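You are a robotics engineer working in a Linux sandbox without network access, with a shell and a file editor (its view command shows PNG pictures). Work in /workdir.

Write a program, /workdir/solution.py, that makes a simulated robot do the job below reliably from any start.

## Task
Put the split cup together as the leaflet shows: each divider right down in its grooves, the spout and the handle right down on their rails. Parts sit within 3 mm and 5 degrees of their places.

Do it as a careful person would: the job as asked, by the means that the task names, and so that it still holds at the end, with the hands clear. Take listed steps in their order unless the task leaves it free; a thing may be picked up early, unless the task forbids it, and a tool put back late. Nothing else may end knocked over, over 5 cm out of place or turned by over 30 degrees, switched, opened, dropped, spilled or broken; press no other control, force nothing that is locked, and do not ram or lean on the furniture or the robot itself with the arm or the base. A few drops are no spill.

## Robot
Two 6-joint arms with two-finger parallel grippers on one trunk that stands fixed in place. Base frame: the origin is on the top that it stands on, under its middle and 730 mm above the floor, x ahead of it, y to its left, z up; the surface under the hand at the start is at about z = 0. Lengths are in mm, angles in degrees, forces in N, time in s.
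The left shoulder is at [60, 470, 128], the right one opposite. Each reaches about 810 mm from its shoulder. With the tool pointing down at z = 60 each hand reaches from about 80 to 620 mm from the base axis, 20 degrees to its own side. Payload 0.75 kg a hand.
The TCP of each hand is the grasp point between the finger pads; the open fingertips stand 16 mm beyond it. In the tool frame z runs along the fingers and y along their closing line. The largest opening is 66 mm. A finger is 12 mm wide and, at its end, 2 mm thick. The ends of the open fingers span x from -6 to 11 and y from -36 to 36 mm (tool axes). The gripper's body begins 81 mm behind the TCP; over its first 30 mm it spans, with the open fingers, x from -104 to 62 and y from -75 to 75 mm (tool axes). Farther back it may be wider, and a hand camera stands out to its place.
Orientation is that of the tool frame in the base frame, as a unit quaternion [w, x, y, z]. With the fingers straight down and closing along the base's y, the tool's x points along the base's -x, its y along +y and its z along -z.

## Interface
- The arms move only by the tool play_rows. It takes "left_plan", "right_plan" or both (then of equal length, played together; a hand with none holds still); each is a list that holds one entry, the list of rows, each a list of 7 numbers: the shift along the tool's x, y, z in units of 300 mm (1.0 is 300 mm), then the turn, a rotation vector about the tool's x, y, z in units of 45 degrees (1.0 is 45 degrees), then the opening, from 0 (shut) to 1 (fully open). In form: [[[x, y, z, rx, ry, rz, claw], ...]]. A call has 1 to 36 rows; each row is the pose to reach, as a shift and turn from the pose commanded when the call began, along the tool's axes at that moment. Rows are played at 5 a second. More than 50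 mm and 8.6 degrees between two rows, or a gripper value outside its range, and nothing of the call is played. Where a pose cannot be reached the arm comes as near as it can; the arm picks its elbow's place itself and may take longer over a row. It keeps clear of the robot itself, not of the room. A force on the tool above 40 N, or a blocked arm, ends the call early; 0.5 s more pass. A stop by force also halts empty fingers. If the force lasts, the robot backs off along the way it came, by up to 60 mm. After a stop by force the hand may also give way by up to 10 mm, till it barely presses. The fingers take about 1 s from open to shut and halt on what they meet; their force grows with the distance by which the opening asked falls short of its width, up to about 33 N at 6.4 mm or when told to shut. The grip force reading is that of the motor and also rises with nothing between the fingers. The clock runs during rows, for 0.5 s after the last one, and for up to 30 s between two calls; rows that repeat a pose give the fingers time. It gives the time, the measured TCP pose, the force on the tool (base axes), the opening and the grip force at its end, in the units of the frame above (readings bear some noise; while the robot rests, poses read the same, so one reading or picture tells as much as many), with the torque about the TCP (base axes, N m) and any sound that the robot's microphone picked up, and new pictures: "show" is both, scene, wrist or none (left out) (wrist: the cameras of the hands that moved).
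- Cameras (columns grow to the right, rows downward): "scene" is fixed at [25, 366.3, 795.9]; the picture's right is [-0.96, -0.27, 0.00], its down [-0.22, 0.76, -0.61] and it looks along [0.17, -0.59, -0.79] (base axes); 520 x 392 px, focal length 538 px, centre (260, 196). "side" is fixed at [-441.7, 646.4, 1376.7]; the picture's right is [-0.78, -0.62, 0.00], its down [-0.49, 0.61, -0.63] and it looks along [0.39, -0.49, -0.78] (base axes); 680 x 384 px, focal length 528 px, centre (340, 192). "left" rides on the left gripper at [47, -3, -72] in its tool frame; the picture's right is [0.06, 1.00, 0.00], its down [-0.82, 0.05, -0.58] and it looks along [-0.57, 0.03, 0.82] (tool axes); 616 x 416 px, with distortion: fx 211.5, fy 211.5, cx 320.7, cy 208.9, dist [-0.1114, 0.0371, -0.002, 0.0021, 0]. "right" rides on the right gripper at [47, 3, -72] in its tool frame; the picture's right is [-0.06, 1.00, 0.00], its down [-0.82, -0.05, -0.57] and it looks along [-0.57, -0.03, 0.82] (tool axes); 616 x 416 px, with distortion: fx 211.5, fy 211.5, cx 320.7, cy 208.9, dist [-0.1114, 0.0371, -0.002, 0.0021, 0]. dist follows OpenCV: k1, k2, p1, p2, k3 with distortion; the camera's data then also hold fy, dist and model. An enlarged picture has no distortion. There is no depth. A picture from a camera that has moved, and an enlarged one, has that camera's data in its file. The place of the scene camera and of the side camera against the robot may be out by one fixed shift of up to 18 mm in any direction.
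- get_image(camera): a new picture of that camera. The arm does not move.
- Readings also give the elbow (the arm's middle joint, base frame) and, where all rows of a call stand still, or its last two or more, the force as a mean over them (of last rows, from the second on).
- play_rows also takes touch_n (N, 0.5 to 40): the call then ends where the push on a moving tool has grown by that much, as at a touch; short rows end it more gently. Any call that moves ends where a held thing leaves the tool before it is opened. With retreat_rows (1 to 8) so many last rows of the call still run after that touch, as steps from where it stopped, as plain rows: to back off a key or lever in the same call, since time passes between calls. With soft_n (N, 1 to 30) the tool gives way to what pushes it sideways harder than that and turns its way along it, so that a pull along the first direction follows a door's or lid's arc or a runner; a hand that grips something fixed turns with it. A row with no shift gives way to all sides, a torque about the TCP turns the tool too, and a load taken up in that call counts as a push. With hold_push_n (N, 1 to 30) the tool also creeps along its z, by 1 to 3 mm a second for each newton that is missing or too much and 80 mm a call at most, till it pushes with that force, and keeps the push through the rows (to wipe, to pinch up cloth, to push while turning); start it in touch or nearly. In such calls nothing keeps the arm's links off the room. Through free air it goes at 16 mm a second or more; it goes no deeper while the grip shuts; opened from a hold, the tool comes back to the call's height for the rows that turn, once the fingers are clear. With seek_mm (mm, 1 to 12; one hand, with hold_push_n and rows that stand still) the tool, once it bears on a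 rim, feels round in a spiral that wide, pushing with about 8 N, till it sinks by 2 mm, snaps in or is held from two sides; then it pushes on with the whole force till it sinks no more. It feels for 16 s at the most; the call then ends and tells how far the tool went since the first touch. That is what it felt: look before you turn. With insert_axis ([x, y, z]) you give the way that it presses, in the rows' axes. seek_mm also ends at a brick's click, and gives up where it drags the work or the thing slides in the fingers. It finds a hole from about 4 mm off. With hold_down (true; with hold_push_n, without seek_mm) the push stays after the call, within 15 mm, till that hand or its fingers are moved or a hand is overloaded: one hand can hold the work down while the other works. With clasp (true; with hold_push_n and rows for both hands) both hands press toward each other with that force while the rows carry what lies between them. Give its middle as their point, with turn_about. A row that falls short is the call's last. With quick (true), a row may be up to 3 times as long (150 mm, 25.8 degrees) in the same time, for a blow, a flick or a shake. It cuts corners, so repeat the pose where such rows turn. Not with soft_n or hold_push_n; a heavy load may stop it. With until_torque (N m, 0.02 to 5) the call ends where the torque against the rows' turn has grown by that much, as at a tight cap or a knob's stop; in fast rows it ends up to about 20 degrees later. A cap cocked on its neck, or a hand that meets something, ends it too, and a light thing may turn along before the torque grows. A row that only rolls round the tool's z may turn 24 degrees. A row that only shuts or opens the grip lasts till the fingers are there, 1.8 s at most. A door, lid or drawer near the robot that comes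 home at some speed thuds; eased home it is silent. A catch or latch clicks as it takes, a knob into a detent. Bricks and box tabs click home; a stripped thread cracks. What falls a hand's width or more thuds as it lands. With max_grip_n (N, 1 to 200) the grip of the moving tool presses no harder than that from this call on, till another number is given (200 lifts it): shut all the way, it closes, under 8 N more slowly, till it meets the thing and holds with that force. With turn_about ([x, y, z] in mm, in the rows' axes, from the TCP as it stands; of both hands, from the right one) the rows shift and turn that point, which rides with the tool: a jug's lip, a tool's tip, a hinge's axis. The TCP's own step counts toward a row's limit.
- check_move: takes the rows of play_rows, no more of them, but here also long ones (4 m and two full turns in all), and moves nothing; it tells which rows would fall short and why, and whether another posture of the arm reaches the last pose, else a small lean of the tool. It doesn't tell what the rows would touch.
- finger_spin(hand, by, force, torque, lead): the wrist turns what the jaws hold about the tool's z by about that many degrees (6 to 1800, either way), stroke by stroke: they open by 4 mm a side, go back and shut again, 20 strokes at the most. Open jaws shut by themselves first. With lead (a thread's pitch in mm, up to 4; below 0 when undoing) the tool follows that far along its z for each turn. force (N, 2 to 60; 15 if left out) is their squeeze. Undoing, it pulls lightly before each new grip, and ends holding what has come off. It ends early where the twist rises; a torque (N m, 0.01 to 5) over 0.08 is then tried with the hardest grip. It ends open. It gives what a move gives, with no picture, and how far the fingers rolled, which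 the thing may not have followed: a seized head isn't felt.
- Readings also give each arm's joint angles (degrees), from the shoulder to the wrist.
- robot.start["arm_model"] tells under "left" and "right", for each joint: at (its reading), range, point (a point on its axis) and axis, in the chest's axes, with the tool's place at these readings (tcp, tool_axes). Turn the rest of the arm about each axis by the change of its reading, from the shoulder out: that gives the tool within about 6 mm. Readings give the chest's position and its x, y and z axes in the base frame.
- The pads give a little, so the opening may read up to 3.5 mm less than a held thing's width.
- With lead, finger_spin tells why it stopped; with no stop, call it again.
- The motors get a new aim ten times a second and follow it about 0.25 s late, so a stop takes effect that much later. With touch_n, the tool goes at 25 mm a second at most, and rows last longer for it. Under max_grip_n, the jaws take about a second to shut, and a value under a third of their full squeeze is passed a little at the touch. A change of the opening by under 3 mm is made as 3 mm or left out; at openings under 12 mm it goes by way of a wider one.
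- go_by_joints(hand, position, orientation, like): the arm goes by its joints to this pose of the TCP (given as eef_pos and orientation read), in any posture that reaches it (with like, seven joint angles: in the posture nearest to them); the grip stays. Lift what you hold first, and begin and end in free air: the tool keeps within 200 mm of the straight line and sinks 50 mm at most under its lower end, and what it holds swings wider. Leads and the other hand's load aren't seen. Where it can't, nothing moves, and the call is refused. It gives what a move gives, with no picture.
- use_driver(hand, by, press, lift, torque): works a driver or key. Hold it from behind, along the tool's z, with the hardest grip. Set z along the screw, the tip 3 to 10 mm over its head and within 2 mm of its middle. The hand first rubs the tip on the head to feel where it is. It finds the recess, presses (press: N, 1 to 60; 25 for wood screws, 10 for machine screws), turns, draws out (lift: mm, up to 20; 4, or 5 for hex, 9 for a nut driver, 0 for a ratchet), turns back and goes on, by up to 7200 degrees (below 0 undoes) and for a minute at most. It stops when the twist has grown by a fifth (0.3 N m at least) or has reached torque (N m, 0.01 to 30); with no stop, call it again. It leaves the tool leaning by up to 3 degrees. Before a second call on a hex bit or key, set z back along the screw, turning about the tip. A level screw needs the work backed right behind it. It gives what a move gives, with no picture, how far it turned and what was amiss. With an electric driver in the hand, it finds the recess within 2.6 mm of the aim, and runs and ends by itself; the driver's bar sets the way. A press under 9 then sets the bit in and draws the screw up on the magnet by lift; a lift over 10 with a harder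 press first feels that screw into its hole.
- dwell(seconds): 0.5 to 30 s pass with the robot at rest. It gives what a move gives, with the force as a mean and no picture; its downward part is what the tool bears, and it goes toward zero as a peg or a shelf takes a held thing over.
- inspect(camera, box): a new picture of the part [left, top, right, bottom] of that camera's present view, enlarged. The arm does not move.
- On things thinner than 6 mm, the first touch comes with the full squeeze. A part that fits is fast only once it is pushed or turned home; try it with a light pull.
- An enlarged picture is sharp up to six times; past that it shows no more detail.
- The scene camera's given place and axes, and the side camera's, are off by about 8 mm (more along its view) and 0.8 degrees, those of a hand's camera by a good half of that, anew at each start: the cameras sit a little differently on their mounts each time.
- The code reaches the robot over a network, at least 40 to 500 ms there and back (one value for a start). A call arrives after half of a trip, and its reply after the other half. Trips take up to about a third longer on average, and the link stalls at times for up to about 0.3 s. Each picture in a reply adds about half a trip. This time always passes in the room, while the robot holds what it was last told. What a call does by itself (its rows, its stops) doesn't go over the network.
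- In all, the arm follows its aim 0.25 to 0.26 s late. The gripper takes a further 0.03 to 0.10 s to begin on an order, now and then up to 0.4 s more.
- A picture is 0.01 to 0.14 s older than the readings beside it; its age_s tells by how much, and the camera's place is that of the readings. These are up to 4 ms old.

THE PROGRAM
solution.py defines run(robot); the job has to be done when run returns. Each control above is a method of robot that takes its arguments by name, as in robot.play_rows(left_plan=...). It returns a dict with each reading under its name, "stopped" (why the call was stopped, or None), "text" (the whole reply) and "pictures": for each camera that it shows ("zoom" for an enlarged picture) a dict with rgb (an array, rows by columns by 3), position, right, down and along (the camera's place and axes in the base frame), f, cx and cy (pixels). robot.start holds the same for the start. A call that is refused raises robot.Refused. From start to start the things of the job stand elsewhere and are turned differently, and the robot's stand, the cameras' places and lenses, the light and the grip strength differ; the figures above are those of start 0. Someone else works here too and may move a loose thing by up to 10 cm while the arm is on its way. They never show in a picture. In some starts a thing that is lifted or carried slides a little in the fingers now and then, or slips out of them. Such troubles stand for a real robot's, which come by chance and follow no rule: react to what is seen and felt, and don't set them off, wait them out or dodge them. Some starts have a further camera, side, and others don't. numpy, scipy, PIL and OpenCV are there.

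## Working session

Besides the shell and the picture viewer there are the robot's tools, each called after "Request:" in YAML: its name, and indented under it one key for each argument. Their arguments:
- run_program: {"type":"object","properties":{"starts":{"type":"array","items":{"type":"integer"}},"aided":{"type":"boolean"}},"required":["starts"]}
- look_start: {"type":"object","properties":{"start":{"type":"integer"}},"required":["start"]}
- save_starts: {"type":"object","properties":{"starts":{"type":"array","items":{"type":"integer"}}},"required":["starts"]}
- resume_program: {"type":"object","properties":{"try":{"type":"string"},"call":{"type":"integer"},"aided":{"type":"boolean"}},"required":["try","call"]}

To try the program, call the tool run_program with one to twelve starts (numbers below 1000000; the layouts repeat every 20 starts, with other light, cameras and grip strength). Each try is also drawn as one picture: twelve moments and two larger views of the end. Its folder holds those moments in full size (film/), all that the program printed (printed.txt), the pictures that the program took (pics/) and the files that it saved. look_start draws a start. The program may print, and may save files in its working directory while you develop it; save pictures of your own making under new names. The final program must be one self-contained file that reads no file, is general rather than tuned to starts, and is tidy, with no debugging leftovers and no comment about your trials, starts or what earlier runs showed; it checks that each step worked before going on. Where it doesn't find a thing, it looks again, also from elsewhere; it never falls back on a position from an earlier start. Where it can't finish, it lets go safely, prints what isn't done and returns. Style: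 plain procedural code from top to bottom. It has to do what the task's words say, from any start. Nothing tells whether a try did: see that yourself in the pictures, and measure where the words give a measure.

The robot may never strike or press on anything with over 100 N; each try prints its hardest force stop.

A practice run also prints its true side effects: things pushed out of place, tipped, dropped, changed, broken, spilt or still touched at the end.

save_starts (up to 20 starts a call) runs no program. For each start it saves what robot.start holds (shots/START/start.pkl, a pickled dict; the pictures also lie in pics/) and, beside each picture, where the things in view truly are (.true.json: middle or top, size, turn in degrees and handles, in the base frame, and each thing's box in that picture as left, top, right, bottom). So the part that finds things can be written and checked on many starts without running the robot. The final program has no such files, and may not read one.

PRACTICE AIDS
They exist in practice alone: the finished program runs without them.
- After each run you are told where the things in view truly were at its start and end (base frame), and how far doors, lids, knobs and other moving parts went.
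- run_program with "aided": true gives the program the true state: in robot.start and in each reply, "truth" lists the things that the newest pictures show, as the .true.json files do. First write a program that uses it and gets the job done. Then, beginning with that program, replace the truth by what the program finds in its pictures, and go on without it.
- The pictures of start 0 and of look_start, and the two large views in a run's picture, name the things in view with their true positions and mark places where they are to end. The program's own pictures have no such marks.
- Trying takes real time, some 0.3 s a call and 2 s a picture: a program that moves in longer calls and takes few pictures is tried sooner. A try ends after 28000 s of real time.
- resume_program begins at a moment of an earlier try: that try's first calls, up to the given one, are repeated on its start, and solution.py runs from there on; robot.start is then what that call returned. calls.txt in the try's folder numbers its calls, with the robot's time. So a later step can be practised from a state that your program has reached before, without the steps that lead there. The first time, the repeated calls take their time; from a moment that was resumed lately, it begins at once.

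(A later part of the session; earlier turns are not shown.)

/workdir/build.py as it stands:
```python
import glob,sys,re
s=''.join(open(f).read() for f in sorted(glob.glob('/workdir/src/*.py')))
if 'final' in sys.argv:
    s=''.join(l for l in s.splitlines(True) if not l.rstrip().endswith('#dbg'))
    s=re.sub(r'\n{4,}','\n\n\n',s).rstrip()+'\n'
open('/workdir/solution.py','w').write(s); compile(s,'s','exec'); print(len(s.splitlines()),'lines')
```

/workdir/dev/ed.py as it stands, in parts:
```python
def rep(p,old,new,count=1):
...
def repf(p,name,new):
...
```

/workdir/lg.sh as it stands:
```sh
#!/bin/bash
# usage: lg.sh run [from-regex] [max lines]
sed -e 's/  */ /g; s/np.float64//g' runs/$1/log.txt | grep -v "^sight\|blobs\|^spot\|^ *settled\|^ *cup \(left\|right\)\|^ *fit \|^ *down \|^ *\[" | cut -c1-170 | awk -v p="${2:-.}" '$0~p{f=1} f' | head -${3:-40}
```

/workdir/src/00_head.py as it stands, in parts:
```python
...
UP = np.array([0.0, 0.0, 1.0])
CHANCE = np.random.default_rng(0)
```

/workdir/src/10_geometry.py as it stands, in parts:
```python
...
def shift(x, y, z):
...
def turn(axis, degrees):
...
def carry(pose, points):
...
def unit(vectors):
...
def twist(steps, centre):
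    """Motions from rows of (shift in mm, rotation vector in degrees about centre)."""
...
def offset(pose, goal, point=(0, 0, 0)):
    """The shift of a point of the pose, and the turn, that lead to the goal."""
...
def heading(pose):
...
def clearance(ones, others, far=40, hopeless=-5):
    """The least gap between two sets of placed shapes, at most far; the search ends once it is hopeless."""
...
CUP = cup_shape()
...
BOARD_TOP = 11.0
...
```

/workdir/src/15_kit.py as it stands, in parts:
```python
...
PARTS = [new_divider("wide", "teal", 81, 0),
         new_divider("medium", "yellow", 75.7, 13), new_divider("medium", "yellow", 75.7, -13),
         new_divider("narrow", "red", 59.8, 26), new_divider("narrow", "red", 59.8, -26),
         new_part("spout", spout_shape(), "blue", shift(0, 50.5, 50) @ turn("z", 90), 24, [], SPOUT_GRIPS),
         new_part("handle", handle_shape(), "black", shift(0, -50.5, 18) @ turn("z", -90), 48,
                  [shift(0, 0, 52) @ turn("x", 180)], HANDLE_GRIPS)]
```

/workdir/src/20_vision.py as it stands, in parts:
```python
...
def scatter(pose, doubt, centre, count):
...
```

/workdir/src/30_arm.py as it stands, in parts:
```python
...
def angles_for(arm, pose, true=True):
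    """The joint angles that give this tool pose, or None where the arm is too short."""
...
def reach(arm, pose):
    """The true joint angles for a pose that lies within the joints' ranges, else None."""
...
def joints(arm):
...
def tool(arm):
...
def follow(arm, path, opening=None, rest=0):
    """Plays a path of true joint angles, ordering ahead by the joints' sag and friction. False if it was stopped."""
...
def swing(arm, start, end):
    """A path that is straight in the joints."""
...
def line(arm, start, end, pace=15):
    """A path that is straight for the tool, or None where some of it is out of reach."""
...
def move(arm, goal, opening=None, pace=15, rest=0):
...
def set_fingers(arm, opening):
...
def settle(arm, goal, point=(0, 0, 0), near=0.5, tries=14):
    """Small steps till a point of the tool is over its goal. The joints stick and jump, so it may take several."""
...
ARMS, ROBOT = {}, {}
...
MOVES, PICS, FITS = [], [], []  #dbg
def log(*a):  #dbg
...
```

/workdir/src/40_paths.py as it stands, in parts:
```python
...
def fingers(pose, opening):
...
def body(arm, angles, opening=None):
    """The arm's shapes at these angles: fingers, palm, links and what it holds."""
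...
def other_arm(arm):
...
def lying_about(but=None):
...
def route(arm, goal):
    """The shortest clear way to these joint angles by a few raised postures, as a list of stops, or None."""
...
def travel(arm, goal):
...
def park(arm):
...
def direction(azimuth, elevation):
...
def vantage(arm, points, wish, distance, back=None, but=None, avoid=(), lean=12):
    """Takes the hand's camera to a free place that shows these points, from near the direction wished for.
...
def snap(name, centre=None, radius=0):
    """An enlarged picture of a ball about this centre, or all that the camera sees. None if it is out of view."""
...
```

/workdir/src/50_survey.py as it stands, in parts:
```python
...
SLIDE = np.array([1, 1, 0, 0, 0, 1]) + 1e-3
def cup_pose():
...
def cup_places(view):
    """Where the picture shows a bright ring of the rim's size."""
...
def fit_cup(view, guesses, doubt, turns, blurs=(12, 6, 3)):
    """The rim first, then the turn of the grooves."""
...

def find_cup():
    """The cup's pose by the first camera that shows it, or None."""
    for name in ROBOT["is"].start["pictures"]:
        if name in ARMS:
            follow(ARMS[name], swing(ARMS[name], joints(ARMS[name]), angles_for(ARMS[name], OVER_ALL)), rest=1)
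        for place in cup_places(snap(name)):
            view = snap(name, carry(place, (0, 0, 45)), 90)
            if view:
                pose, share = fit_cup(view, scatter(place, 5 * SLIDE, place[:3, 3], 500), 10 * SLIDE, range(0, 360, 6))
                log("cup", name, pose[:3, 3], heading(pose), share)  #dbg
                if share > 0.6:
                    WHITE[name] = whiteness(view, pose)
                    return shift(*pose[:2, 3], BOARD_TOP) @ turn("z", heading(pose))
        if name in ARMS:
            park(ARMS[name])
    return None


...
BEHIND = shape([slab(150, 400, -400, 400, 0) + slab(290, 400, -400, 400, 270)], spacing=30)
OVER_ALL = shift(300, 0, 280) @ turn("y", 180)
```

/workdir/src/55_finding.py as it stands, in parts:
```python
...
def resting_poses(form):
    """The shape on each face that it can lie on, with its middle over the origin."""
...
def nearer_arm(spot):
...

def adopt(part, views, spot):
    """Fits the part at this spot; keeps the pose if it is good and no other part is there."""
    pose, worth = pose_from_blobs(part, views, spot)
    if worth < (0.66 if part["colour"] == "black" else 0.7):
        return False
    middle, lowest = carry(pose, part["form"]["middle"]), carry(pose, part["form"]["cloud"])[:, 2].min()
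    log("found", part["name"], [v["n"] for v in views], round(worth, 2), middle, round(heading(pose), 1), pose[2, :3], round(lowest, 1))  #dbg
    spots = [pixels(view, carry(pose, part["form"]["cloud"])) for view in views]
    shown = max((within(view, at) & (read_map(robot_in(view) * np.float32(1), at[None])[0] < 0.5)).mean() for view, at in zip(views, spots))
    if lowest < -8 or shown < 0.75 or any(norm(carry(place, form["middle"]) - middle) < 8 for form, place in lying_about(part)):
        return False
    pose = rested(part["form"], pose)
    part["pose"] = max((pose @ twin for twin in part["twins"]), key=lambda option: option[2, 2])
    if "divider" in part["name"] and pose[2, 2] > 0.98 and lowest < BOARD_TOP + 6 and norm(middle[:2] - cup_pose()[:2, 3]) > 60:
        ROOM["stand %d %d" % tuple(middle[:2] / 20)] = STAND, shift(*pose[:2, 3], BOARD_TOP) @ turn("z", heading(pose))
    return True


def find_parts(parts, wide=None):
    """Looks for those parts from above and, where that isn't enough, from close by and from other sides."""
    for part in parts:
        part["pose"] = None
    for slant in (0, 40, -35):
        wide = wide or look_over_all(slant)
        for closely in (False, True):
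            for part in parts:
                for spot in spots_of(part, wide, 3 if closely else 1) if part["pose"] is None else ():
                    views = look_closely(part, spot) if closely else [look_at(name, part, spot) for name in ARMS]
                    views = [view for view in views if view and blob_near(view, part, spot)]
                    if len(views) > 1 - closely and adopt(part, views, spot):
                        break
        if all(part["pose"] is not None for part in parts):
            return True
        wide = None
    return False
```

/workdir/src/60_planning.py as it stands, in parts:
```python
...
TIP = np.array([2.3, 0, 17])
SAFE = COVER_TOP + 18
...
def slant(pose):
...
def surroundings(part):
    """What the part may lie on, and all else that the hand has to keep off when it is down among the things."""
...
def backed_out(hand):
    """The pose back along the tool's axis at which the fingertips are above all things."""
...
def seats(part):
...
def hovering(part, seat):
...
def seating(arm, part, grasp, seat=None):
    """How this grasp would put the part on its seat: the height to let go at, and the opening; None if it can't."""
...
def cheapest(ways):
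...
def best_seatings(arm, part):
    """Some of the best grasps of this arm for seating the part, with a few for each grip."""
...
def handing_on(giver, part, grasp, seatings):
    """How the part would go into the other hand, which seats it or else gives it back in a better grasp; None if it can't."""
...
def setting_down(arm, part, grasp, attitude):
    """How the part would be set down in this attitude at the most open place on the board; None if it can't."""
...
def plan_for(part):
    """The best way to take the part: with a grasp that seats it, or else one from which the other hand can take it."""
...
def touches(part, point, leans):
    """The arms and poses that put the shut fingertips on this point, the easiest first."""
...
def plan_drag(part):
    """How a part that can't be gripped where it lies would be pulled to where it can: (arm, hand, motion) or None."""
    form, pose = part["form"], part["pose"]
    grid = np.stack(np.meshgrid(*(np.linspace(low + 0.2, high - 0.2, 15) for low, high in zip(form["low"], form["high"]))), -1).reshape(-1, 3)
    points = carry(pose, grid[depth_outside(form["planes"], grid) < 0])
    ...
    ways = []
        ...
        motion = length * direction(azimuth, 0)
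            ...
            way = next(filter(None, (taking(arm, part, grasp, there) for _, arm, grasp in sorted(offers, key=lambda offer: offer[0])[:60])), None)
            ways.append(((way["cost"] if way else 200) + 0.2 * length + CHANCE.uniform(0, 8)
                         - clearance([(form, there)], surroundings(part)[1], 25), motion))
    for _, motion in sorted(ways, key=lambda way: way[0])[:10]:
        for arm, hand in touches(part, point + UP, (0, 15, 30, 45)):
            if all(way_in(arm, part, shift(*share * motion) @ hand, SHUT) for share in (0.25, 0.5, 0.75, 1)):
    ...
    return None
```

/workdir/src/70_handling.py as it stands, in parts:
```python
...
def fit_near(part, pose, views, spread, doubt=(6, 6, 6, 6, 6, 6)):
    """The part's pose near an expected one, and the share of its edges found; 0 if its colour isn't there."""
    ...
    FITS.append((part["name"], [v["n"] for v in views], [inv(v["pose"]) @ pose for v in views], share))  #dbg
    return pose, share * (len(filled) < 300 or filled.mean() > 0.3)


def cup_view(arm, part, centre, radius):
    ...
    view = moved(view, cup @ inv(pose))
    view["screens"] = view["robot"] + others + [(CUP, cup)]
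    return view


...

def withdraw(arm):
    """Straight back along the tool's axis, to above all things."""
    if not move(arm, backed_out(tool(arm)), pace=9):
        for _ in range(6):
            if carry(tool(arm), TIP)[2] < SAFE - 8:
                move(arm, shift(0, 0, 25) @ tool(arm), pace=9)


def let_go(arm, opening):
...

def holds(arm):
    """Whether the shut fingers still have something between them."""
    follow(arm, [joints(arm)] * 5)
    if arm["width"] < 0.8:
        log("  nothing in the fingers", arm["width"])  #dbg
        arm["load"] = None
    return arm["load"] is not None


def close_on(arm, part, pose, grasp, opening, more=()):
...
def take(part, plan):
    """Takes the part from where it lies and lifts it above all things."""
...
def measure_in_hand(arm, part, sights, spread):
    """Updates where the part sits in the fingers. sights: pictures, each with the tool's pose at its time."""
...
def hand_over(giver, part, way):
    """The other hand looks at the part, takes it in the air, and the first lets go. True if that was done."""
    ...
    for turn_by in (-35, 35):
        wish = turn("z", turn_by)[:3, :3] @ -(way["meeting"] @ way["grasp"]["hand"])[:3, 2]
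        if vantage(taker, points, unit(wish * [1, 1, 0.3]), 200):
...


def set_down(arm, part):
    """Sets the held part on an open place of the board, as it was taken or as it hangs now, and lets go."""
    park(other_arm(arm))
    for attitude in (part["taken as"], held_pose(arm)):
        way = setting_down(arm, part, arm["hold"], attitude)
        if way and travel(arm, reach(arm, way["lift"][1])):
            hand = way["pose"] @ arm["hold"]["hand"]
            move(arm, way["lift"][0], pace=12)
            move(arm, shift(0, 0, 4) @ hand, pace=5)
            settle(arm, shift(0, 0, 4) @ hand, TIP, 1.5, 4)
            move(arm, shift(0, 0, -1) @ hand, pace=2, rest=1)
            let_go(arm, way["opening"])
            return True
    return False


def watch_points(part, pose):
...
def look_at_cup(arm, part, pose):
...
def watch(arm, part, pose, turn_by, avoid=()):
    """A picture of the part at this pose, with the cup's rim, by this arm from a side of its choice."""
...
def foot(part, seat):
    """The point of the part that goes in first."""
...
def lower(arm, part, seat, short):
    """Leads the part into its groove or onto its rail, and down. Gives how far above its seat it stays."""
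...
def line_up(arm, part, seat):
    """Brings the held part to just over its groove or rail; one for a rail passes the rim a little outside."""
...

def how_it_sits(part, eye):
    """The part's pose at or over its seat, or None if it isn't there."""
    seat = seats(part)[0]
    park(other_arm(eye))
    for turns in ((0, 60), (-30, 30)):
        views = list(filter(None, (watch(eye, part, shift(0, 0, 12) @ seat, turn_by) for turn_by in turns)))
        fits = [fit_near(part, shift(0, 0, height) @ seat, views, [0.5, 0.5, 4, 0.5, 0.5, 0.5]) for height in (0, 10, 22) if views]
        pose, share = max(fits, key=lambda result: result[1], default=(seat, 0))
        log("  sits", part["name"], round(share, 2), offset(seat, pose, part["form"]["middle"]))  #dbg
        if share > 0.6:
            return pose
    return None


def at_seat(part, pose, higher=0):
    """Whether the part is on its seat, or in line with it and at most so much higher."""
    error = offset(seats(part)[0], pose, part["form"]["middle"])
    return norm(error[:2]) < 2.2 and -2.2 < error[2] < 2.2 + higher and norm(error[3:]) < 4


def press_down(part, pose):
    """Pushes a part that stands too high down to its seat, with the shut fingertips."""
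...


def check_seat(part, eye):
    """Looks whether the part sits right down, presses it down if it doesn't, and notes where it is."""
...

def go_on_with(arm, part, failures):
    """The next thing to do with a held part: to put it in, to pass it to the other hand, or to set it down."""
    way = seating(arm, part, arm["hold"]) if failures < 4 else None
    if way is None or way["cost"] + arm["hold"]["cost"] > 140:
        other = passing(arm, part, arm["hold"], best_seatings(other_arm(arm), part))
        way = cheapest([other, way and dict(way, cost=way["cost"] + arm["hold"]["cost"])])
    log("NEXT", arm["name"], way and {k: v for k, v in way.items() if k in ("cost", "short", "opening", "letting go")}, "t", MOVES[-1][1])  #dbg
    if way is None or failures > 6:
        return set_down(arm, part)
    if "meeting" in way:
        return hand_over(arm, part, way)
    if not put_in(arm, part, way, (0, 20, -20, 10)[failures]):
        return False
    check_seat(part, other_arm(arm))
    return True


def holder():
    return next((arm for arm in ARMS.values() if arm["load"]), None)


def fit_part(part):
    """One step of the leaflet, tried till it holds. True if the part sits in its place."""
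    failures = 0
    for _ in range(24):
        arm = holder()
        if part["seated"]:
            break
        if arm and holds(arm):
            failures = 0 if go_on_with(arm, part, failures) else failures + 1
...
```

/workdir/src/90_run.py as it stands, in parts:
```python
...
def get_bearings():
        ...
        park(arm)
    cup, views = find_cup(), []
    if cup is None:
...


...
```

```bash
cd /workdir && python - <<'E'
exec(open('dev/ed.py').read())
rep('60','''            ways.append(((way["cost"] if way else 200) + 0.2 * length + CHANCE.uniform(0, 8)
                         - clearance([(form, there)], surroundings(part)[1], 25), motion))''','''            cost = way["cost"] + 0.2 * length + CHANCE.uniform(0, 8) if way else 300 - 0.1 * length + CHANCE.uniform(0, 20)
            ways.append((cost - clearance([(form, there)], surroundings(part)[1], 25), motion))''')
rep('60','''key=lambda way: way[0])[:10]:
        for arm, hand in touches''','''key=lambda way: way[0])[:20]:
        for arm, hand in touches''')
rep('70','''    return pose, share * (len(filled) < 300 or filled.mean() > 0.3)''','''    return pose, share * (len(filled) < 300 or filled.mean() > 0.3 or part["colour"] == "black" and share > 0.72)''')
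rep('70','''    view["screens"] = view["robot"] + others + [(CUP, cup)]
    return view''','''    return dict(view, screens=view["robot"] + others + [(CUP, cup)], play=0.15)''')
repf('70','holds','''
def holds(arm):
    """Whether the shut fingers still have something between them."""
    follow(arm, [joints(arm)] * 5)
    if arm["width"] < 0.8:
        log("  nothing in the fingers", arm["width"])  #dbg
        arm["load"] = None
    return arm["load"] is not None
''')
rep('70','''        wish = turn("z", turn_by)[:3, :3] @''','''        wish = turn("z", turn_by + CHANCE.uniform(-10, 10))[:3, :3] @''')
repf('70','set_down','''
def set_down(arm, part):
    """Sets the held part on an open place of the board, if it can be as it was taken, and lets go."""
    park(other_arm(arm))
    for attitude in [part["taken as"]] + resting_poses(part["form"]) + [held_pose(arm)]:
        way = setting_down(arm, part, arm["hold"], attitude)
        if way and travel(arm, reach(arm, way["lift"][1])):
            hand = way["pose"] @ arm["hold"]["hand"]
            move(arm, way["lift"][0], pace=12)
            move(arm, shift(0, 0, 4) @ hand, pace=5)
            settle(arm, shift(0, 0, 4) @ hand, TIP, 1.5, 4)
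            move(arm, shift(0, 0, -1) @ hand, pace=2, rest=1)
            let_go(arm, way["opening"])
            return True
    return False
''')
repf('70','put_in','''
def still_held_so(arm, part, seat):
    """A last look just over the seat, which sharpens the part's place in the fingers. False if it has slid there."""
    before, lead = arm["grasp"], foot(part, seat)
    view = look_at_cup(other_arm(arm), part, held_pose(arm))
    if view and measure_in_hand(arm, part, [(view, tool(arm))], [1, 1, 1, 1, 1, 1]):
        slid = offset(tool(arm) @ before, held_pose(arm), lead)
        ray = unit(carry(held_pose(arm), lead) - view["pose"][:3, 3])
        slid[:3] -= 0.5 * ray * (ray @ slid[:3])
        if norm(slid[:3]) > 2.5 or norm(slid[3:]) > 2:
            return False
        arm["grasp"] = inv(tool(arm)) @ twist(0.7 * slid, carry(tool(arm) @ before, lead)) @ tool(arm) @ before
    return True


def put_in(arm, part, way, variety):
    """Takes the held part over its seat, measures it in the fingers and lowers it. True once it is let go there."""
    eye, seat = other_arm(arm), way["seat"]
    over = hovering(part, seat) @ arm["hold"]["hand"]
    if route(arm, reach(arm, over)) is None:
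        park(eye)
    if not travel(arm, reach(arm, over)):
        return False
    postures = [angles_for(arm, shift(0, 0, height) @ over) for height in np.linspace(0, seat[2, 3] - hovering(part, seat)[2, 3], 3)]
    reserved = [piece for angles in postures for piece in body(arm, angles, 50)]
    sights = [(watch(eye, part, held_pose(arm), turn_by + variety, reserved), tool(arm)) for turn_by in (60, 0)]
    way = measure_in_hand(arm, part, sights, [2, 2, 2, 3, 3, 3]) and seating(arm, part, arm["hold"], seat)
    if not way:
        log("  not measured, or can't seat", way is None)  #dbg
        return False
    going, aside = line_up(arm, part, seat)
    if going and still_held_so(arm, part, seat):
        settle(arm, shift(*(part["entry"] + 3.5) * UP + aside) @ seat @ inv(arm["grasp"]), carry(arm["grasp"], foot(part, seat)))
        if lower(arm, part, seat, way["short"]) < max(way["short"] + 6, part["entry"] - 20):
            let_go(arm, way["opening"])
            return True
    move(arm, shift(0, 0, SAFE - carry(held_pose(arm), foot(part, seat))[2]) @ tool(arm), pace=7, rest=2)
    return False
''')
repf('70','how_it_sits','''
def how_it_sits(part, eye):
    """The part's pose at or over its seat, or upright elsewhere in the cup; None if it isn't there."""
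    seat = seats(part)[0]
    park(other_arm(eye))
    for turns in ((0, 60), (-30, 30)):
        views = list(filter(None, (watch(eye, part, shift(0, 0, 12) @ seat, turn_by) for turn_by in turns)))
        for asides in ([0], np.arange(-30, 31, 6.5) - part["seat"][0, 3]) if views else ():
            guesses = [shift(*aside * cup_pose()[:3, 0] + height * UP) @ seat for aside in asides for height in (0, 10, 22)
                       if aside == 0 or "divider" in part["name"] and height < 22]
            fits = [fit_near(part, guess, views, [0.5, 0.5, 4, 0.5, 0.5, 0.5]) for guess in guesses]
            pose, share = max((result for result in fits if not occupied(part, result[0])), key=lambda result: result[1], default=(seat, 0))
            log("  sits", part["name"], round(share, 2), offset(seat, pose, part["form"]["middle"]))  #dbg
            if share > (0.6 if len(asides) == 1 else 0.7):
                return pose
    return None
''')
repf('70','at_seat','''
def at_seat(part, pose, higher=0):
    """Whether the part is on its seat, or in line with it and at most so much higher."""
    error = min((offset(seat, pose, part["form"]["middle"]) for seat in seats(part)), key=lambda error: norm(error[3:]))
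    return norm(error[:2]) < 2.2 and -2.2 < error[2] < 2.2 + higher and norm(error[3:]) < 4
''')
repf('70','press_down','''
def press(arm, hand, high, motion=(0, 0, 0)):
    """Brings the shut fingertips down to this pose, slowly over the last so many mm, presses, and pulls sideways."""
    park(other_arm(arm))
    set_fingers(arm, 0)
    above, pressed = shift(0, 0, high + 4) @ hand, shift(0, 0, -5) @ hand
    if travel(arm, reach(arm, backed_out(above))) and move(arm, above, pace=7):
        settle(arm, above, TIP, 1, 5)
        if move(arm, pressed, pace=3, rest=2) and norm(motion):
            log("  pressed", offset(tool(arm), hand, TIP), arm["force"])  #dbg
            follow(arm, line(arm, pressed, shift(*motion) @ pressed, 4) or [joints(arm)], rest=2)
        log("  pressed", offset(tool(arm), shift(*motion) @ hand, TIP), arm["force"])  #dbg
        move(arm, shift(0, 0, 8) @ tool(arm), pace=4)
    withdraw(arm)


def press_down(part, pose):
    """Pushes a part that stands too high down to its seat."""
    top = carry(seats(part)[0], {"spout": (0, 0, 30), "handle": (4, 0, 52)}.get(part["name"], (0, 0, 93)))
    for arm, hand in itertools.islice(touches(part, top, (0, 10, 20)), 1):
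        press(arm, hand, offset(seats(part)[0], pose, part["form"]["middle"])[2])
''')
repf('70','go_on_with','''
def go_on_with(arm, part, failures):
    """The next thing to do with a held part: to put it in, to pass it to the other hand, or to set it down."""
    way = seating(arm, part, arm["hold"]) if failures < 4 else None
    if way is None or way["cost"] + arm["hold"]["cost"] > 140:
        other = handing_on(arm, part, arm["hold"], {name: best_seatings(one, part) for name, one in ARMS.items()})
        way = cheapest([other, way and dict(way, cost=way["cost"] + arm["hold"]["cost"])])
    log("NEXT", arm["name"], way and {k: round(v) for k, v in way.items() if k in ("cost", "short", "opening", "letting go")}, "t", MOVES[-1][1])  #dbg
    if way is None or failures > 6:
        return set_down(arm, part)
    if "meeting" in way:
        return hand_over(arm, part, way)
    if INJECT and not part.get("dropped"): return inject(arm, part, way)  #dbg
    if not put_in(arm, part, way, (0, 20, -20, 10)[failures]):
        return False
    check_seat(part, other_arm(arm))
    return True


INJECT = 1  #dbg
def inject(arm, part, way):  #dbg
    part["dropped"] = True; rng = np.random.default_rng(int(MOVES[-1][1] * 10))  #dbg
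    stops = route(arm, reach(arm, hovering(part, way["seat"]) @ arm["hold"]["hand"]))  #dbg
    if stops is None: return False  #dbg
    path = [angles for a, b in zip(stops, stops[1:]) for angles in swing(arm, a, b)]; k = min(len(path), 1 + int(rng.uniform(0, 1.1) * len(path)))  #dbg
    follow(arm, path[:k], rest=2); log("INJECT", k, len(path), carry(held_pose(arm), part["form"]["middle"]) - cup_pose()[:3, 3])  #dbg
    set_fingers(arm, arm["width"] + 14); follow(arm, [joints(arm)] * 3); set_fingers(arm, 0); follow(arm, [joints(arm)] * 3)  #dbg
    return False  #dbg
''')
repf('70','fit_part','''
def pick_up(part):
    """Takes the part, or pulls it to where it can be taken; its place is unknown after either."""
    plan = plan_for(part)
    log("PLAN", part["name"], plan and (plan["arm"]["name"], round(plan["cost"]), "w", plan["grasp"]["width"], "bite", round(plan["grasp"]["bite"]), "slant", round(slant(part["pose"] @ plan["grasp"]["hand"])), "open", plan["opening"], plan["then"] and list(plan["then"])[1]), "t", MOVES[-1][1], "cpu", round(time.process_time()))  #dbg
    part["taken as"] = part["pose"]
    if plan:
        take(part, plan)
    else:
        plan = plan_drag(part)
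        log("DRAG", plan and (plan[0]["name"], round(slant(plan[1])), carry(plan[1], TIP), plan[2]))  #dbg
        if plan:
            press(*plan[:2], 3, plan[2])
    part["pose"] = None


def fit_part(part):
    """One step of the leaflet, tried till it holds. True if the part sits in its place."""
    failures = 0
    for _ in range(30):
        arm = holder()
        if part["seated"]:
            break
        if arm and holds(arm):
            failures = 0 if go_on_with(arm, part, failures) else failures + 1
        elif arm:
            over_cup = norm((held_pose(arm) - cup_pose())[:2, 3]) < 75
            withdraw(arm)
            if over_cup:
                check_seat(part, other_arm(arm))
            find_parts([other for other in PARTS if not other["seated"] and (other is not part or part["pose"] is None)])
        elif part["pose"] is None and not find_parts([part]):
            check_seat(part, nearer_arm(cup_pose()[:3, 3]))
            if part["pose"] is None:
                break
        elif at_seat(part, part["pose"], part["entry"] - 8) and failures < 2:
            check_seat(part, nearer_arm(cup_pose()[:3, 3]))
            failures += 1
        else:
            pick_up(part)
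            failures = 0
    return part["seated"]
''')
rep('70','''            withdraw(arm)
    part["pose"] = None


def held_pose''','''            withdraw(arm)


def held_pose''')
rep('55','''    if lowest < -8 or shown < 0.75 or any(norm(carry(place, form["middle"]) - middle) < 8 for form, place in lying_about(part)):''','''    if lowest < -8 or shown < 0.75 or occupied(part, pose):''')
rep('55','''def adopt(''','''def occupied(part, pose):
    """Whether another part is known to be at this place."""
    middle = carry(pose, part["form"]["middle"])
    return any(norm(carry(place, form["middle"]) - middle) < 5 for form, place in lying_about(part))


def adopt(''')
rep('55','''    for slant in (0, 40, -35):
        wide = wide or''','''    for slant in (0, 40, -35) if parts else ():
        wide = wide or''')
rep('55','''        if all(part["pose"] is not None for part in parts):
            return True
        wide = None
    return False''','''        if all(part["pose"] is not None for part in parts):
            break
        wide = None
    return all(part["pose"] is not None for part in parts)''')
repf('50','find_cup','''
def find_cup():
    """The cup's pose by the fixed cameras or, where they don't show it, by a hand's; None if it isn't seen."""
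    for name in sorted(ROBOT["is"].start["pictures"], key=lambda name: name in ARMS):
        if name in ARMS:
            vantage(ARMS[name], MIDDLE[None], direction(np.sign(ARMS[name]["shoulder"][1]) * 120, 70), 290, direction(180, 0))
        for place in cup_places(snap(name)):
            view = snap(name, carry(place, (0, 0, 45)), 90)
            if view:
                pose, share = fit_cup(view, scatter(place, 5 * SLIDE, place[:3, 3], 500), 10 * SLIDE, range(0, 360, 6))
                log("cup", name, pose[:3, 3], heading(pose), share)  #dbg
                if share > 0.45:
                    return shift(*pose[:2, 3], BOARD_TOP) @ turn("z", heading(pose))
        if name in ARMS:
            park(ARMS[name])
    return None
''')
rep('50','OVER_ALL = shift(300, 0, 280) @ turn("y", 180)','MIDDLE = np.array([260.0, 0, 80])')
E
grep -h "^cup \(scene\|side\)" runs/01[1-3]*/log.txt | cut -c1-100; python build.py
```

```text
cup scene [216.62 -56.22  10.99] -0.5833354141026146 0.9339019189765458
cup scene [ 210.99 -116.76   11.  ] -0.1770361367416734 0.9011328527291452
cup scene [319.05 -99.07  10.99] -0.7259570621075604 0.9199438202247191
cup scene [229.6  -56.92  11.  ] -0.09676403439905402 0.8964757709251101
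cup scene [279.65 -98.18  11.01] 0.8570837954542466 0.7644927536231884
cup scene [319.04 -99.13 11.01] -0.7278646128478595 0.9157303370786517
cup scene [ 293.7 -121.14 11. ] -0.2975142068810662 0.5730464326160816
cup scene [313.65 105.41 11.01] 55.343306256365544 0.13313313313313313
cup scene [245.81 104.97 11. ] 143.6455738212449 0.08306010928961749
cup scene [219.99 -54.18 11. ] -0.8908185803704592 0.8726355611601513
cup scene [279.67 -98.16 11. ] 0.8549212975163761 0.756140350877193
1857 lines
```

Request:
run_program:
  starts: [29,5]
  aided: true

```text
start 29: the program ran to its end; ended at 3606 s after 1499 calls; force stops 0; side effects: none; picture: runs/014_start29/film.png
truly, at the start (base frame, mm): narrow divider middle [220.0, -235.0, 58.0], turned -90.0 degrees; medium divider middle [366.0, 110.0, 58.0], turned -90.0 degrees; wide divider middle [220.0, 35.0, 58.0], turned -90.0 degrees; medium divider middle [296.0, -310.0, 58.0], turned -90.0 degrees; narrow divider middle [295.0, 110.0, 58.0], turned -90.0 degrees; cup handle middle [444.0, -173.0, 10.0], turned 97.0 degrees; pouring spout middle [399.0, -64.0, 31.0], turned -175.0 degrees; split cup middle [270.0, -100.0, 51.0], turned -90.0 degrees; cup parts board middle [290.0, -100.0, 18.0], turned -90.0 degrees; split cup leaflet middle [567.0, -85.0, 133.0], turned -87.0 degrees
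truly, at the end (base frame, mm): narrow divider middle [296.0, -100.0, 62.0], turned -91.0 degrees; medium divider middle [283.0, -101.0, 62.0], turned 89.0 degrees; wide divider middle [270.0, -100.0, 62.0], turned -91.0 degrees; medium divider middle [257.0, -100.0, 62.0], turned 89.0 degrees; narrow divider middle [244.0, -100.0, 62.0], turned -91.0 degrees; cup handle middle [269.0, -168.0, 55.0], turned -91.0 degrees; pouring spout middle [270.0, -43.0, 81.0], turned 93.0 degrees; purple poured coaster middle [265.0, 445.0, 4.0], turned -86.0 degrees; yellow poured coaster middle [425.0, 435.0, 4.0], turned -97.0 degrees; orange poured coaster middle [275.0, -640.0, 4.0], turned -93.0 degrees; split cup middle [270.0, -100.0, 51.0], turned -91.0 degrees; cup parts board middle [290.0, -100.0, 18.0], turned -90.0 degrees; blue poured coaster middle [435.0, -650.0, 4.0], turned -84.0 degrees; green poured coaster middle [585.0, 450.0, 4.0], turned -88.0 degrees
The cup is put together.

start 5: the program ran to its end; ended at 1643 s after 749 calls; force stops 0; side effects: none; picture: runs/014_start5/film.png
truly, at the start (base frame, mm): narrow divider middle [170.0, -185.0, 58.0], turned -90.0 degrees; medium divider middle [316.0, 160.0, 58.0], turned -90.0 degrees; wide divider middle [170.0, 85.0, 58.0], turned -90.0 degrees; medium divider middle [246.0, -260.0, 58.0], turned -90.0 degrees; narrow divider middle [245.0, 160.0, 58.0], turned -90.0 degrees; cup handle middle [322.0, -123.0, 37.0], turned -144.0 degrees; pouring spout middle [345.0, 3.0, 31.0], turned -166.0 degrees; split cup leaflet middle [498.0, -48.0, 133.0], turned -87.0 degrees; split cup middle [220.0, -50.0, 51.0], turned -90.0 degrees; cup parts board middle [240.0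, -50.0, 18.0], turned -90.0 degrees; yellow poured coaster middle [375.0, 485.0, 4.0], turned -97.0 degrees; purple poured coaster middle [215.0, 495.0, 4.0], turned -86.0 degrees
truly, at the end (base frame, mm): narrow divider middle [246.0, -49.0, 62.0], turned -90.0 degrees; medium divider middle [233.0, -49.0, 62.0], turned -90.0 degrees; wide divider middle [220.0, -49.0, 62.0], turned 90.0 degrees; medium divider middle [207.0, -50.0, 62.0], turned 90.0 degrees; narrow divider middle [193.0, -49.0, 62.0], turned -90.0 degrees; cup handle middle [219.0, -117.0, 55.0], turned -91.0 degrees; pouring spout middle [220.0, 8.0, 81.0], turned 89.0 degrees; purple poured coaster middle [215.0, 495.0, 4.0], turned -86.0 degrees; yellow poured coaster middle [375.0, 485.0, 4.0], turned -97.0 degrees; orange poured coaster middle [225.0, -590.0, 4.0], turned -93.0 degrees; blue poured coaster middle [385.0, -600.0, 4.0], turned -84.0 degrees; green poured coaster middle [535.0, 500.0, 4.0], turned -88.0 degrees; split cup middle [220.0, -49.0, 51.0], turned -90.0 degrees; red poured coaster middle [545.0, -585.0, 4.0], turned -95.0 degrees
The cup is put together.
```

```bash
cd /workdir
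./lg.sh 014_start29 "PLAN" 400 | grep -v "^ *found\|not settled\|entered\|before grasp" | cut -c1-135 | head -130
```

```text
PLAN wide divider ('right', 59, 'w', (3.0), 'bite', 13, 'slant', 10, 'open', (21.0), 'arm') t 159.3 cpu 40
grasp miss [-0.52 -0.18 0.96 0.24 -0.08 0.28] width 1.8 of 3.0 [-0.7 -0.5 3. ]
NEXT right {'cost': 28, 'short': 1, 'opening': 21} t 194.6
INJECT 9 9 [ 0.89 0.89 164.63]
nothing in the fingers 0.0
sits wide divider 0.98 [ 0.09 0.62 -0.09 0.11 -0.13 0.05]
PLAN medium divider ('left', 133, 'w', (3.0), 'bite', 11, 'slant', 30, 'open', (21.0), 'arm') t 235.8 cpu 57
grasp miss [-0.14 -0.27 0.16 -0.17 -0.07 0.19] width 1.8 of 3.0 [-5.2 4.9 -0.6]
NEXT left {'cost': 84, 'short': 10, 'opening': 9} t 288.4
INJECT 10 11 [ 16.56 5.21 166.82]
nothing in the fingers 0.0
sits medium divider 0.5 [ 7.75 1.75 25.91 -2.15 -7.31 -2.5 ]
sits medium divider 0.62 [-33.61 0.48 -6.07 -3.71 2.28 7.26]
sits medium divider 0.4 [ 2.66 0.66 -2.48 -2.74 8.32 4.45]
sits medium divider 0.55 [-16.5 -2.98 5.39 3.67 -1.98 2.84]
PLAN medium divider ('right', 130, 'w', (3.0), 'bite', 13, 'slant', 39, 'open', (21.0), 'arm') t 392.2 cpu 87
grasp miss [ 0.15 -0.57 0.65 0.26 -0.26 -0.24] width 1.8 of 3.0 [-3.1 -1.8 -0.3]
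NEXT right {'cost': 77, 'short': 10, 'opening': 9} t 423.9
in hand 0.77 [ 0.11 11.09 -5.21 6.63 0.11 0.12]
in hand 0.99 [-0.5 0.87 -0.21 0.35 0.06 -0.15]
sits medium divider 0.94 [ 0.25 -0.43 -0.14 0.23 -0.25 0.22]
PLAN medium divider ('right', 93, 'w', (3.0), 'bite', 10, 'slant', 0, 'open', (21.0), 'arm') t 504.1 cpu 95
grasp miss [-0.34 0.44 0.75 0.02 0.05 0.23] width 1.8 of 3.0 [ 2. -0.5 4.8]
NEXT right {'cost': 55, 'short': 5, 'opening': 9} t 542.8
INJECT 7 10 [ 7.54 -43.87 173.36]
nothing in the fingers 0.0
sits medium divider 0.61 [ 7.21 6.01 5.11 2.2 -2.44 2.97]
PLAN medium divider None t 583.6 cpu 109
DRAG ('right', 0, array([266.66, -95.53, 113.89]), array([-93.97, 34.2 , 0. ]))
pressed [-0.44 -1.01 4.57 -0.05 -0.03 -0.27] [0.8 0.6 3.4]
pressed [-1.33 -1.56 4.8 -0.32 -0.09 -0.07] [ 0. -4.5 0.8]
PLAN medium divider None t 660.4 cpu 114
DRAG ('right', 0, array([ 350.09, -273.31, 14.8 ]), array([ 42.29, -15.39, 0. ]))
pressed [-1.58 -0.31 0.29 -0.07 0.42 -0.06] [-0.1 -1.7 14.8]
pressed [-0.7 -6.86 0.09 -0.44 0.37 -0.52] [-8.3 -0.5 9.7]
PLAN medium divider ('right', 312, 'w', (26.0), 'bite', 3, 'slant', 0, 'open', (44.0), 'meeting') t 707.2 cpu 127
grasp miss [-0.44 0.54 -0.87 -0.12 0.11 0. ] width 24.8 of 26.0 [-4.7 -3.5 12. ]
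NEXT right {'cost': 200, 'opening': 21, 'letting go': 44} t 753.7
STOPPED stopped in row 11 (right hand): the held thing left the tool; the commanded pose is now the measured one ['stopped in row 11 (r
nothing in the fingers 0.0
PLAN medium divider None t 808.1 cpu 145
DRAG ('right', 0, array([387.23, -85.73, 14.8 ]), array([-17.36, -98.48, 0. ]))
pressed [-0.23 0.8 0.55 -0.13 0.14 0.16] [-0.5 -1.4 9.4]
pressed [-0.48 -4.31 0.32 -0.69 0.63 -0.21] [5.6 7.4 3.2]
PLAN medium divider ('right', 310, 'w', (26.0), 'bite', 3, 'slant', 0, 'open', (44.0), 'meeting') t 869.0 cpu 156
grasp miss [-0.02 0.79 -0.82 0.13 0.04 0.09] width 24.8 of 26.0 [-0.2 1.5 11.8]
NEXT right {'cost': 201, 'opening': 21, 'letting go': 44} t 921.7
in hand 0.94 [ 0.05 -0.73 -1.02 -0.16 0.43 -0.3 ]
hand over (15.333333333333332, (21.0)) 3.0 44.0
grasp miss [ 0.45 -0.7 -0.02 -0.16 -0.12 0.11] width 1.8 of 3.0 [-0.6 1.5 1.9]
NEXT left {'cost': 119, 'opening': 44, 'letting go': 21} t 992.5
in hand 0.98 [-0.97 3.86 -1.79 -0.95 -0.8 0.88]
hand over (15.333333333333332, (44.0)) 26.0 21.0
grasp miss [ 0.29 0.17 -0.57 0.04 0.01 0.08] width 24.8 of 26.0 [-0.3 -1.9 1.7]
NEXT right {'cost': 29, 'short': 1, 'opening': 44} t 1065.1
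in hand 0.83 [ 0.58 0.49 -0.13 -0.17 -0.8 0.59]
in hand 0.95 [ 0.19 -0.4 -0.47 0.24 0.31 -0.56]
sits medium divider 0.98 [-0.56 0.16 0.16 -0.17 0.12 -0.35]
PLAN narrow divider ('right', 132, 'w', (3.0), 'bite', 11, 'slant', 30, 'open', (21.0), 'arm') t 1165.2 cpu 184
grasp miss [ 1.53 -0.84 0.59 -0.25 -0.34 0.02] width 1.8 of 3.0 [-1.1 -4.7 1. ]
NEXT right {'cost': 82, 'short': 10, 'opening': 9} t 1220.7
INJECT 10 14 [ 35.71 42.21 171.67]
nothing in the fingers 0.0
sits narrow divider 0.8 [-6.93 -5.39 -6.67 -2.16 0.39 -1.03]
PLAN narrow divider None t 1260.7 cpu 196
DRAG ('right', 30, array([ 292.1 , -103.62, 102.1 ]), array([ 76.6 , -64.28, 0. ]))
pressed [ 1.14 1.71 7.71 0.66 -0.52 -0.01] [1.1 0.5 2.6]
pressed [ 1.63 1.41 6.81 0.19 -0.3 0.01] [-9.6 -6.4 -1.6]
PLAN narrow divider ('right', 93, 'w', (3.0), 'bite', 10, 'slant', 0, 'open', (21.0), 'arm') t 1339.5 cpu 203
grasp miss [ 1.95 1.24 0.36 0.43 -0.46 0.07] width 1.8 of 3.0 [5.2 5.3 0.3]
NEXT right {'cost': 55, 'short': 5, 'opening': 9} t 1386.6
in hand 0.89 [ 1.52 -0.35 0.13 0.18 -0.3 -0.29]
in hand 0.89 [ 0.08 -0.23 -0.42 0.1 0.16 0.08]
sits narrow divider 0.91 [ 0.35 0.05 -0.18 0.08 0.04 -0.09]
PLAN narrow divider None t 1470.0 cpu 210
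DRAG ('left', 0, array([345.4, 39. , 14.8]), array([-42.29, -15.39, 0. ]))
pressed [ 0.08 -0.34 3.53 0.15 -0.03 -0.04] [0.3 0.5 5.5]
pressed [-2.99 -0.38 3.47 0.4 0.41 0.09] [ 7.7 -10. 0.3]
PLAN narrow divider ('left', 342, 'w', (26.0), 'bite', 3, 'slant', 0, 'open', (44.0), 'meeting') t 1514.4 cpu 223
grasp miss [-0.1 0.56 0.85 -0.13 0.02 0.06] width 24.8 of 26.0 [ 2.6 -5.8 0.1]
NEXT left {'cost': 229, 'opening': 21, 'letting go': 44} t 1561.8
in hand 0.89 [-0.72 0.69 1.53 0.28 -0.01 0.02]
hand over (15.333333333333332, (21.0)) 3.0 44.0
grasp miss [-0.43 -0.12 0.52 0.13 0.01 0.11] width 1.9 of 3.0 [-1.1 -1.4 1.1]
NEXT right {'cost': 148, 'opening': 21, 'letting go': 21} t 1624.2
in hand 0.85 [ 1.02 -1.68 -1.01 -1.74 -1.11 -1.21]
hand over (15.333333333333332, (21.0)) 3.0 21.0
grasp miss [-0.07 0.4 -1.46 0.36 -0.13 -0.02] width 1.8 of 3.0 [ 0. -6.9 1.2]
NEXT left {'cost': 82, 'short': 10, 'opening': 9} t 1706.9
INJECT 8 22 [ 45.95 100.69 255.46]
nothing in the fingers 0.0
PLAN narrow divider None t 1739.7 cpu 249
DRAG ('left', 15, array([334.5 , -41.87, 21.77]), array([-12.16, 68.94, 0. ]))
pressed [-0.3 1.7 3.81 0.34 0.25 0.22] [ 4.2 -6.8 6.2]
pressed [ 1.3 0.6 7.85 -0.04 -0.02 0.07] [ 5.6 -10.1 -2.7]
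PLAN narrow divider None t 1805.6 cpu 253
DRAG ('left', 15, array([331.97, -38.26, 14.8 ]), array([-12.16, 68.94, 0. ]))
pressed [-0.44 0.95 1.98 0.26 0.06 0.02] [ 2.2 -4.9 8.1]
pressed [ 1.21 2.34 4.7 0.53 -0.12 0.25] [ 6.3 -9.6 -0.9]
PLAN narrow divider None t 1861.0 cpu 257
DRAG ('left', 15, array([332.67, -36.97, 14.8 ]), array([-12.16, 68.94, 0. ]))
pressed [-0.34 0.54 3.47 0.11 0.24 0.06] [ 0.8 -1.5 5.5]
pressed [ 0.58 1.05 6.06 0.24 -0.02 0.02] [ 4.6 -8.4 -1.4]
PLAN narrow divider None t 1908.2 cpu 262
DRAG ('left', 15, array([333.44, -36.07, 14.8 ]), array([-35. , 60.62, 0. ]))
pressed [0.16 1.38 3.38 0.44 0.3 0.06] [ 2.3 -1.3 4.7]
pressed [-0.16 1.65 3.86 0.31 0.11 0.21] [ 4.8 -10. -2.3]
PLAN narrow divider None t 1952.6 cpu 265
DRAG ('left', 30, array([333.79, -36.01, 14.8 ]), array([76.6 , 64.28, 0. ]))
pressed [-0.18 2.74 0.56 0.33 0.19 0.37] [-0.2 -0.1 6.2]
pressed [ 1.45 1.71 3.62 0.64 0.05 -0.1 ] [ 5.6 -8.8 -3.5]
PLAN narrow divider None t 2012.0 cpu 269
DRAG ('left', 15, array([334.1 , -34.49, 14.8 ]), array([-35. , 60.62, 0. ]))
pressed [-0.45 0.39 3.58 0. 0.15 -0.04] [-0.1 -1. 5.1]
pressed [-0.61 0.3 5.39 0.13 0. -0.17] [ 6. -9.5 -1.2]
PLAN narrow divider None t 2075.9 cpu 273
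DRAG ('left', 30, array([334.28, -34.08, 14.8 ]), array([76.6 , 64.28, 0. ]))
pressed [-0.25 2.85 0.49 0.64 0.01 0.11] [-0.1 0.4 5.7]
pressed [1.81 2.8 3.73 0.42 0. 0.21] [ 5.2 -9.6 -1.3]
PLAN narrow divider None t 2134.2 cpu 276
DRAG ('left', 30, array([334.57, -32.1 , 14.8 ]), array([76.6 , 64.28, 0. ]))
pressed [ 0.04 2.52 0.41 0.46 0.18 -0.09] [ 0.8 -0.2 6.9]
pressed [1.39 0.9 3.56 0.25 0.1 0.19] [ 3.7 -6.7 -0.9]
PLAN narrow divider None t 2187.8 cpu 280
DRAG ('left', 30, array([334.29, -29.56, 14.8 ]), array([76.6 , 64.28, 0. ]))
pressed [0.22 2.34 0.62 0.68 0.25 0.17] [0.1 3.5 8. ]
pressed [1.27 1.24 3.61 0.31 0.06 0.09] [ 3.3 -7.3 -1.7]
PLAN narrow divider None t 2241.8 cpu 284
DRAG ('left', 15, array([334.38, -29.07, 14.8 ]), array([76.6 , 64.28, 0. ]))
pressed [-1.65 2.02 2.58 0.5 0.31 -0.1 ] [ 1.4 -3.2 7.4]
```

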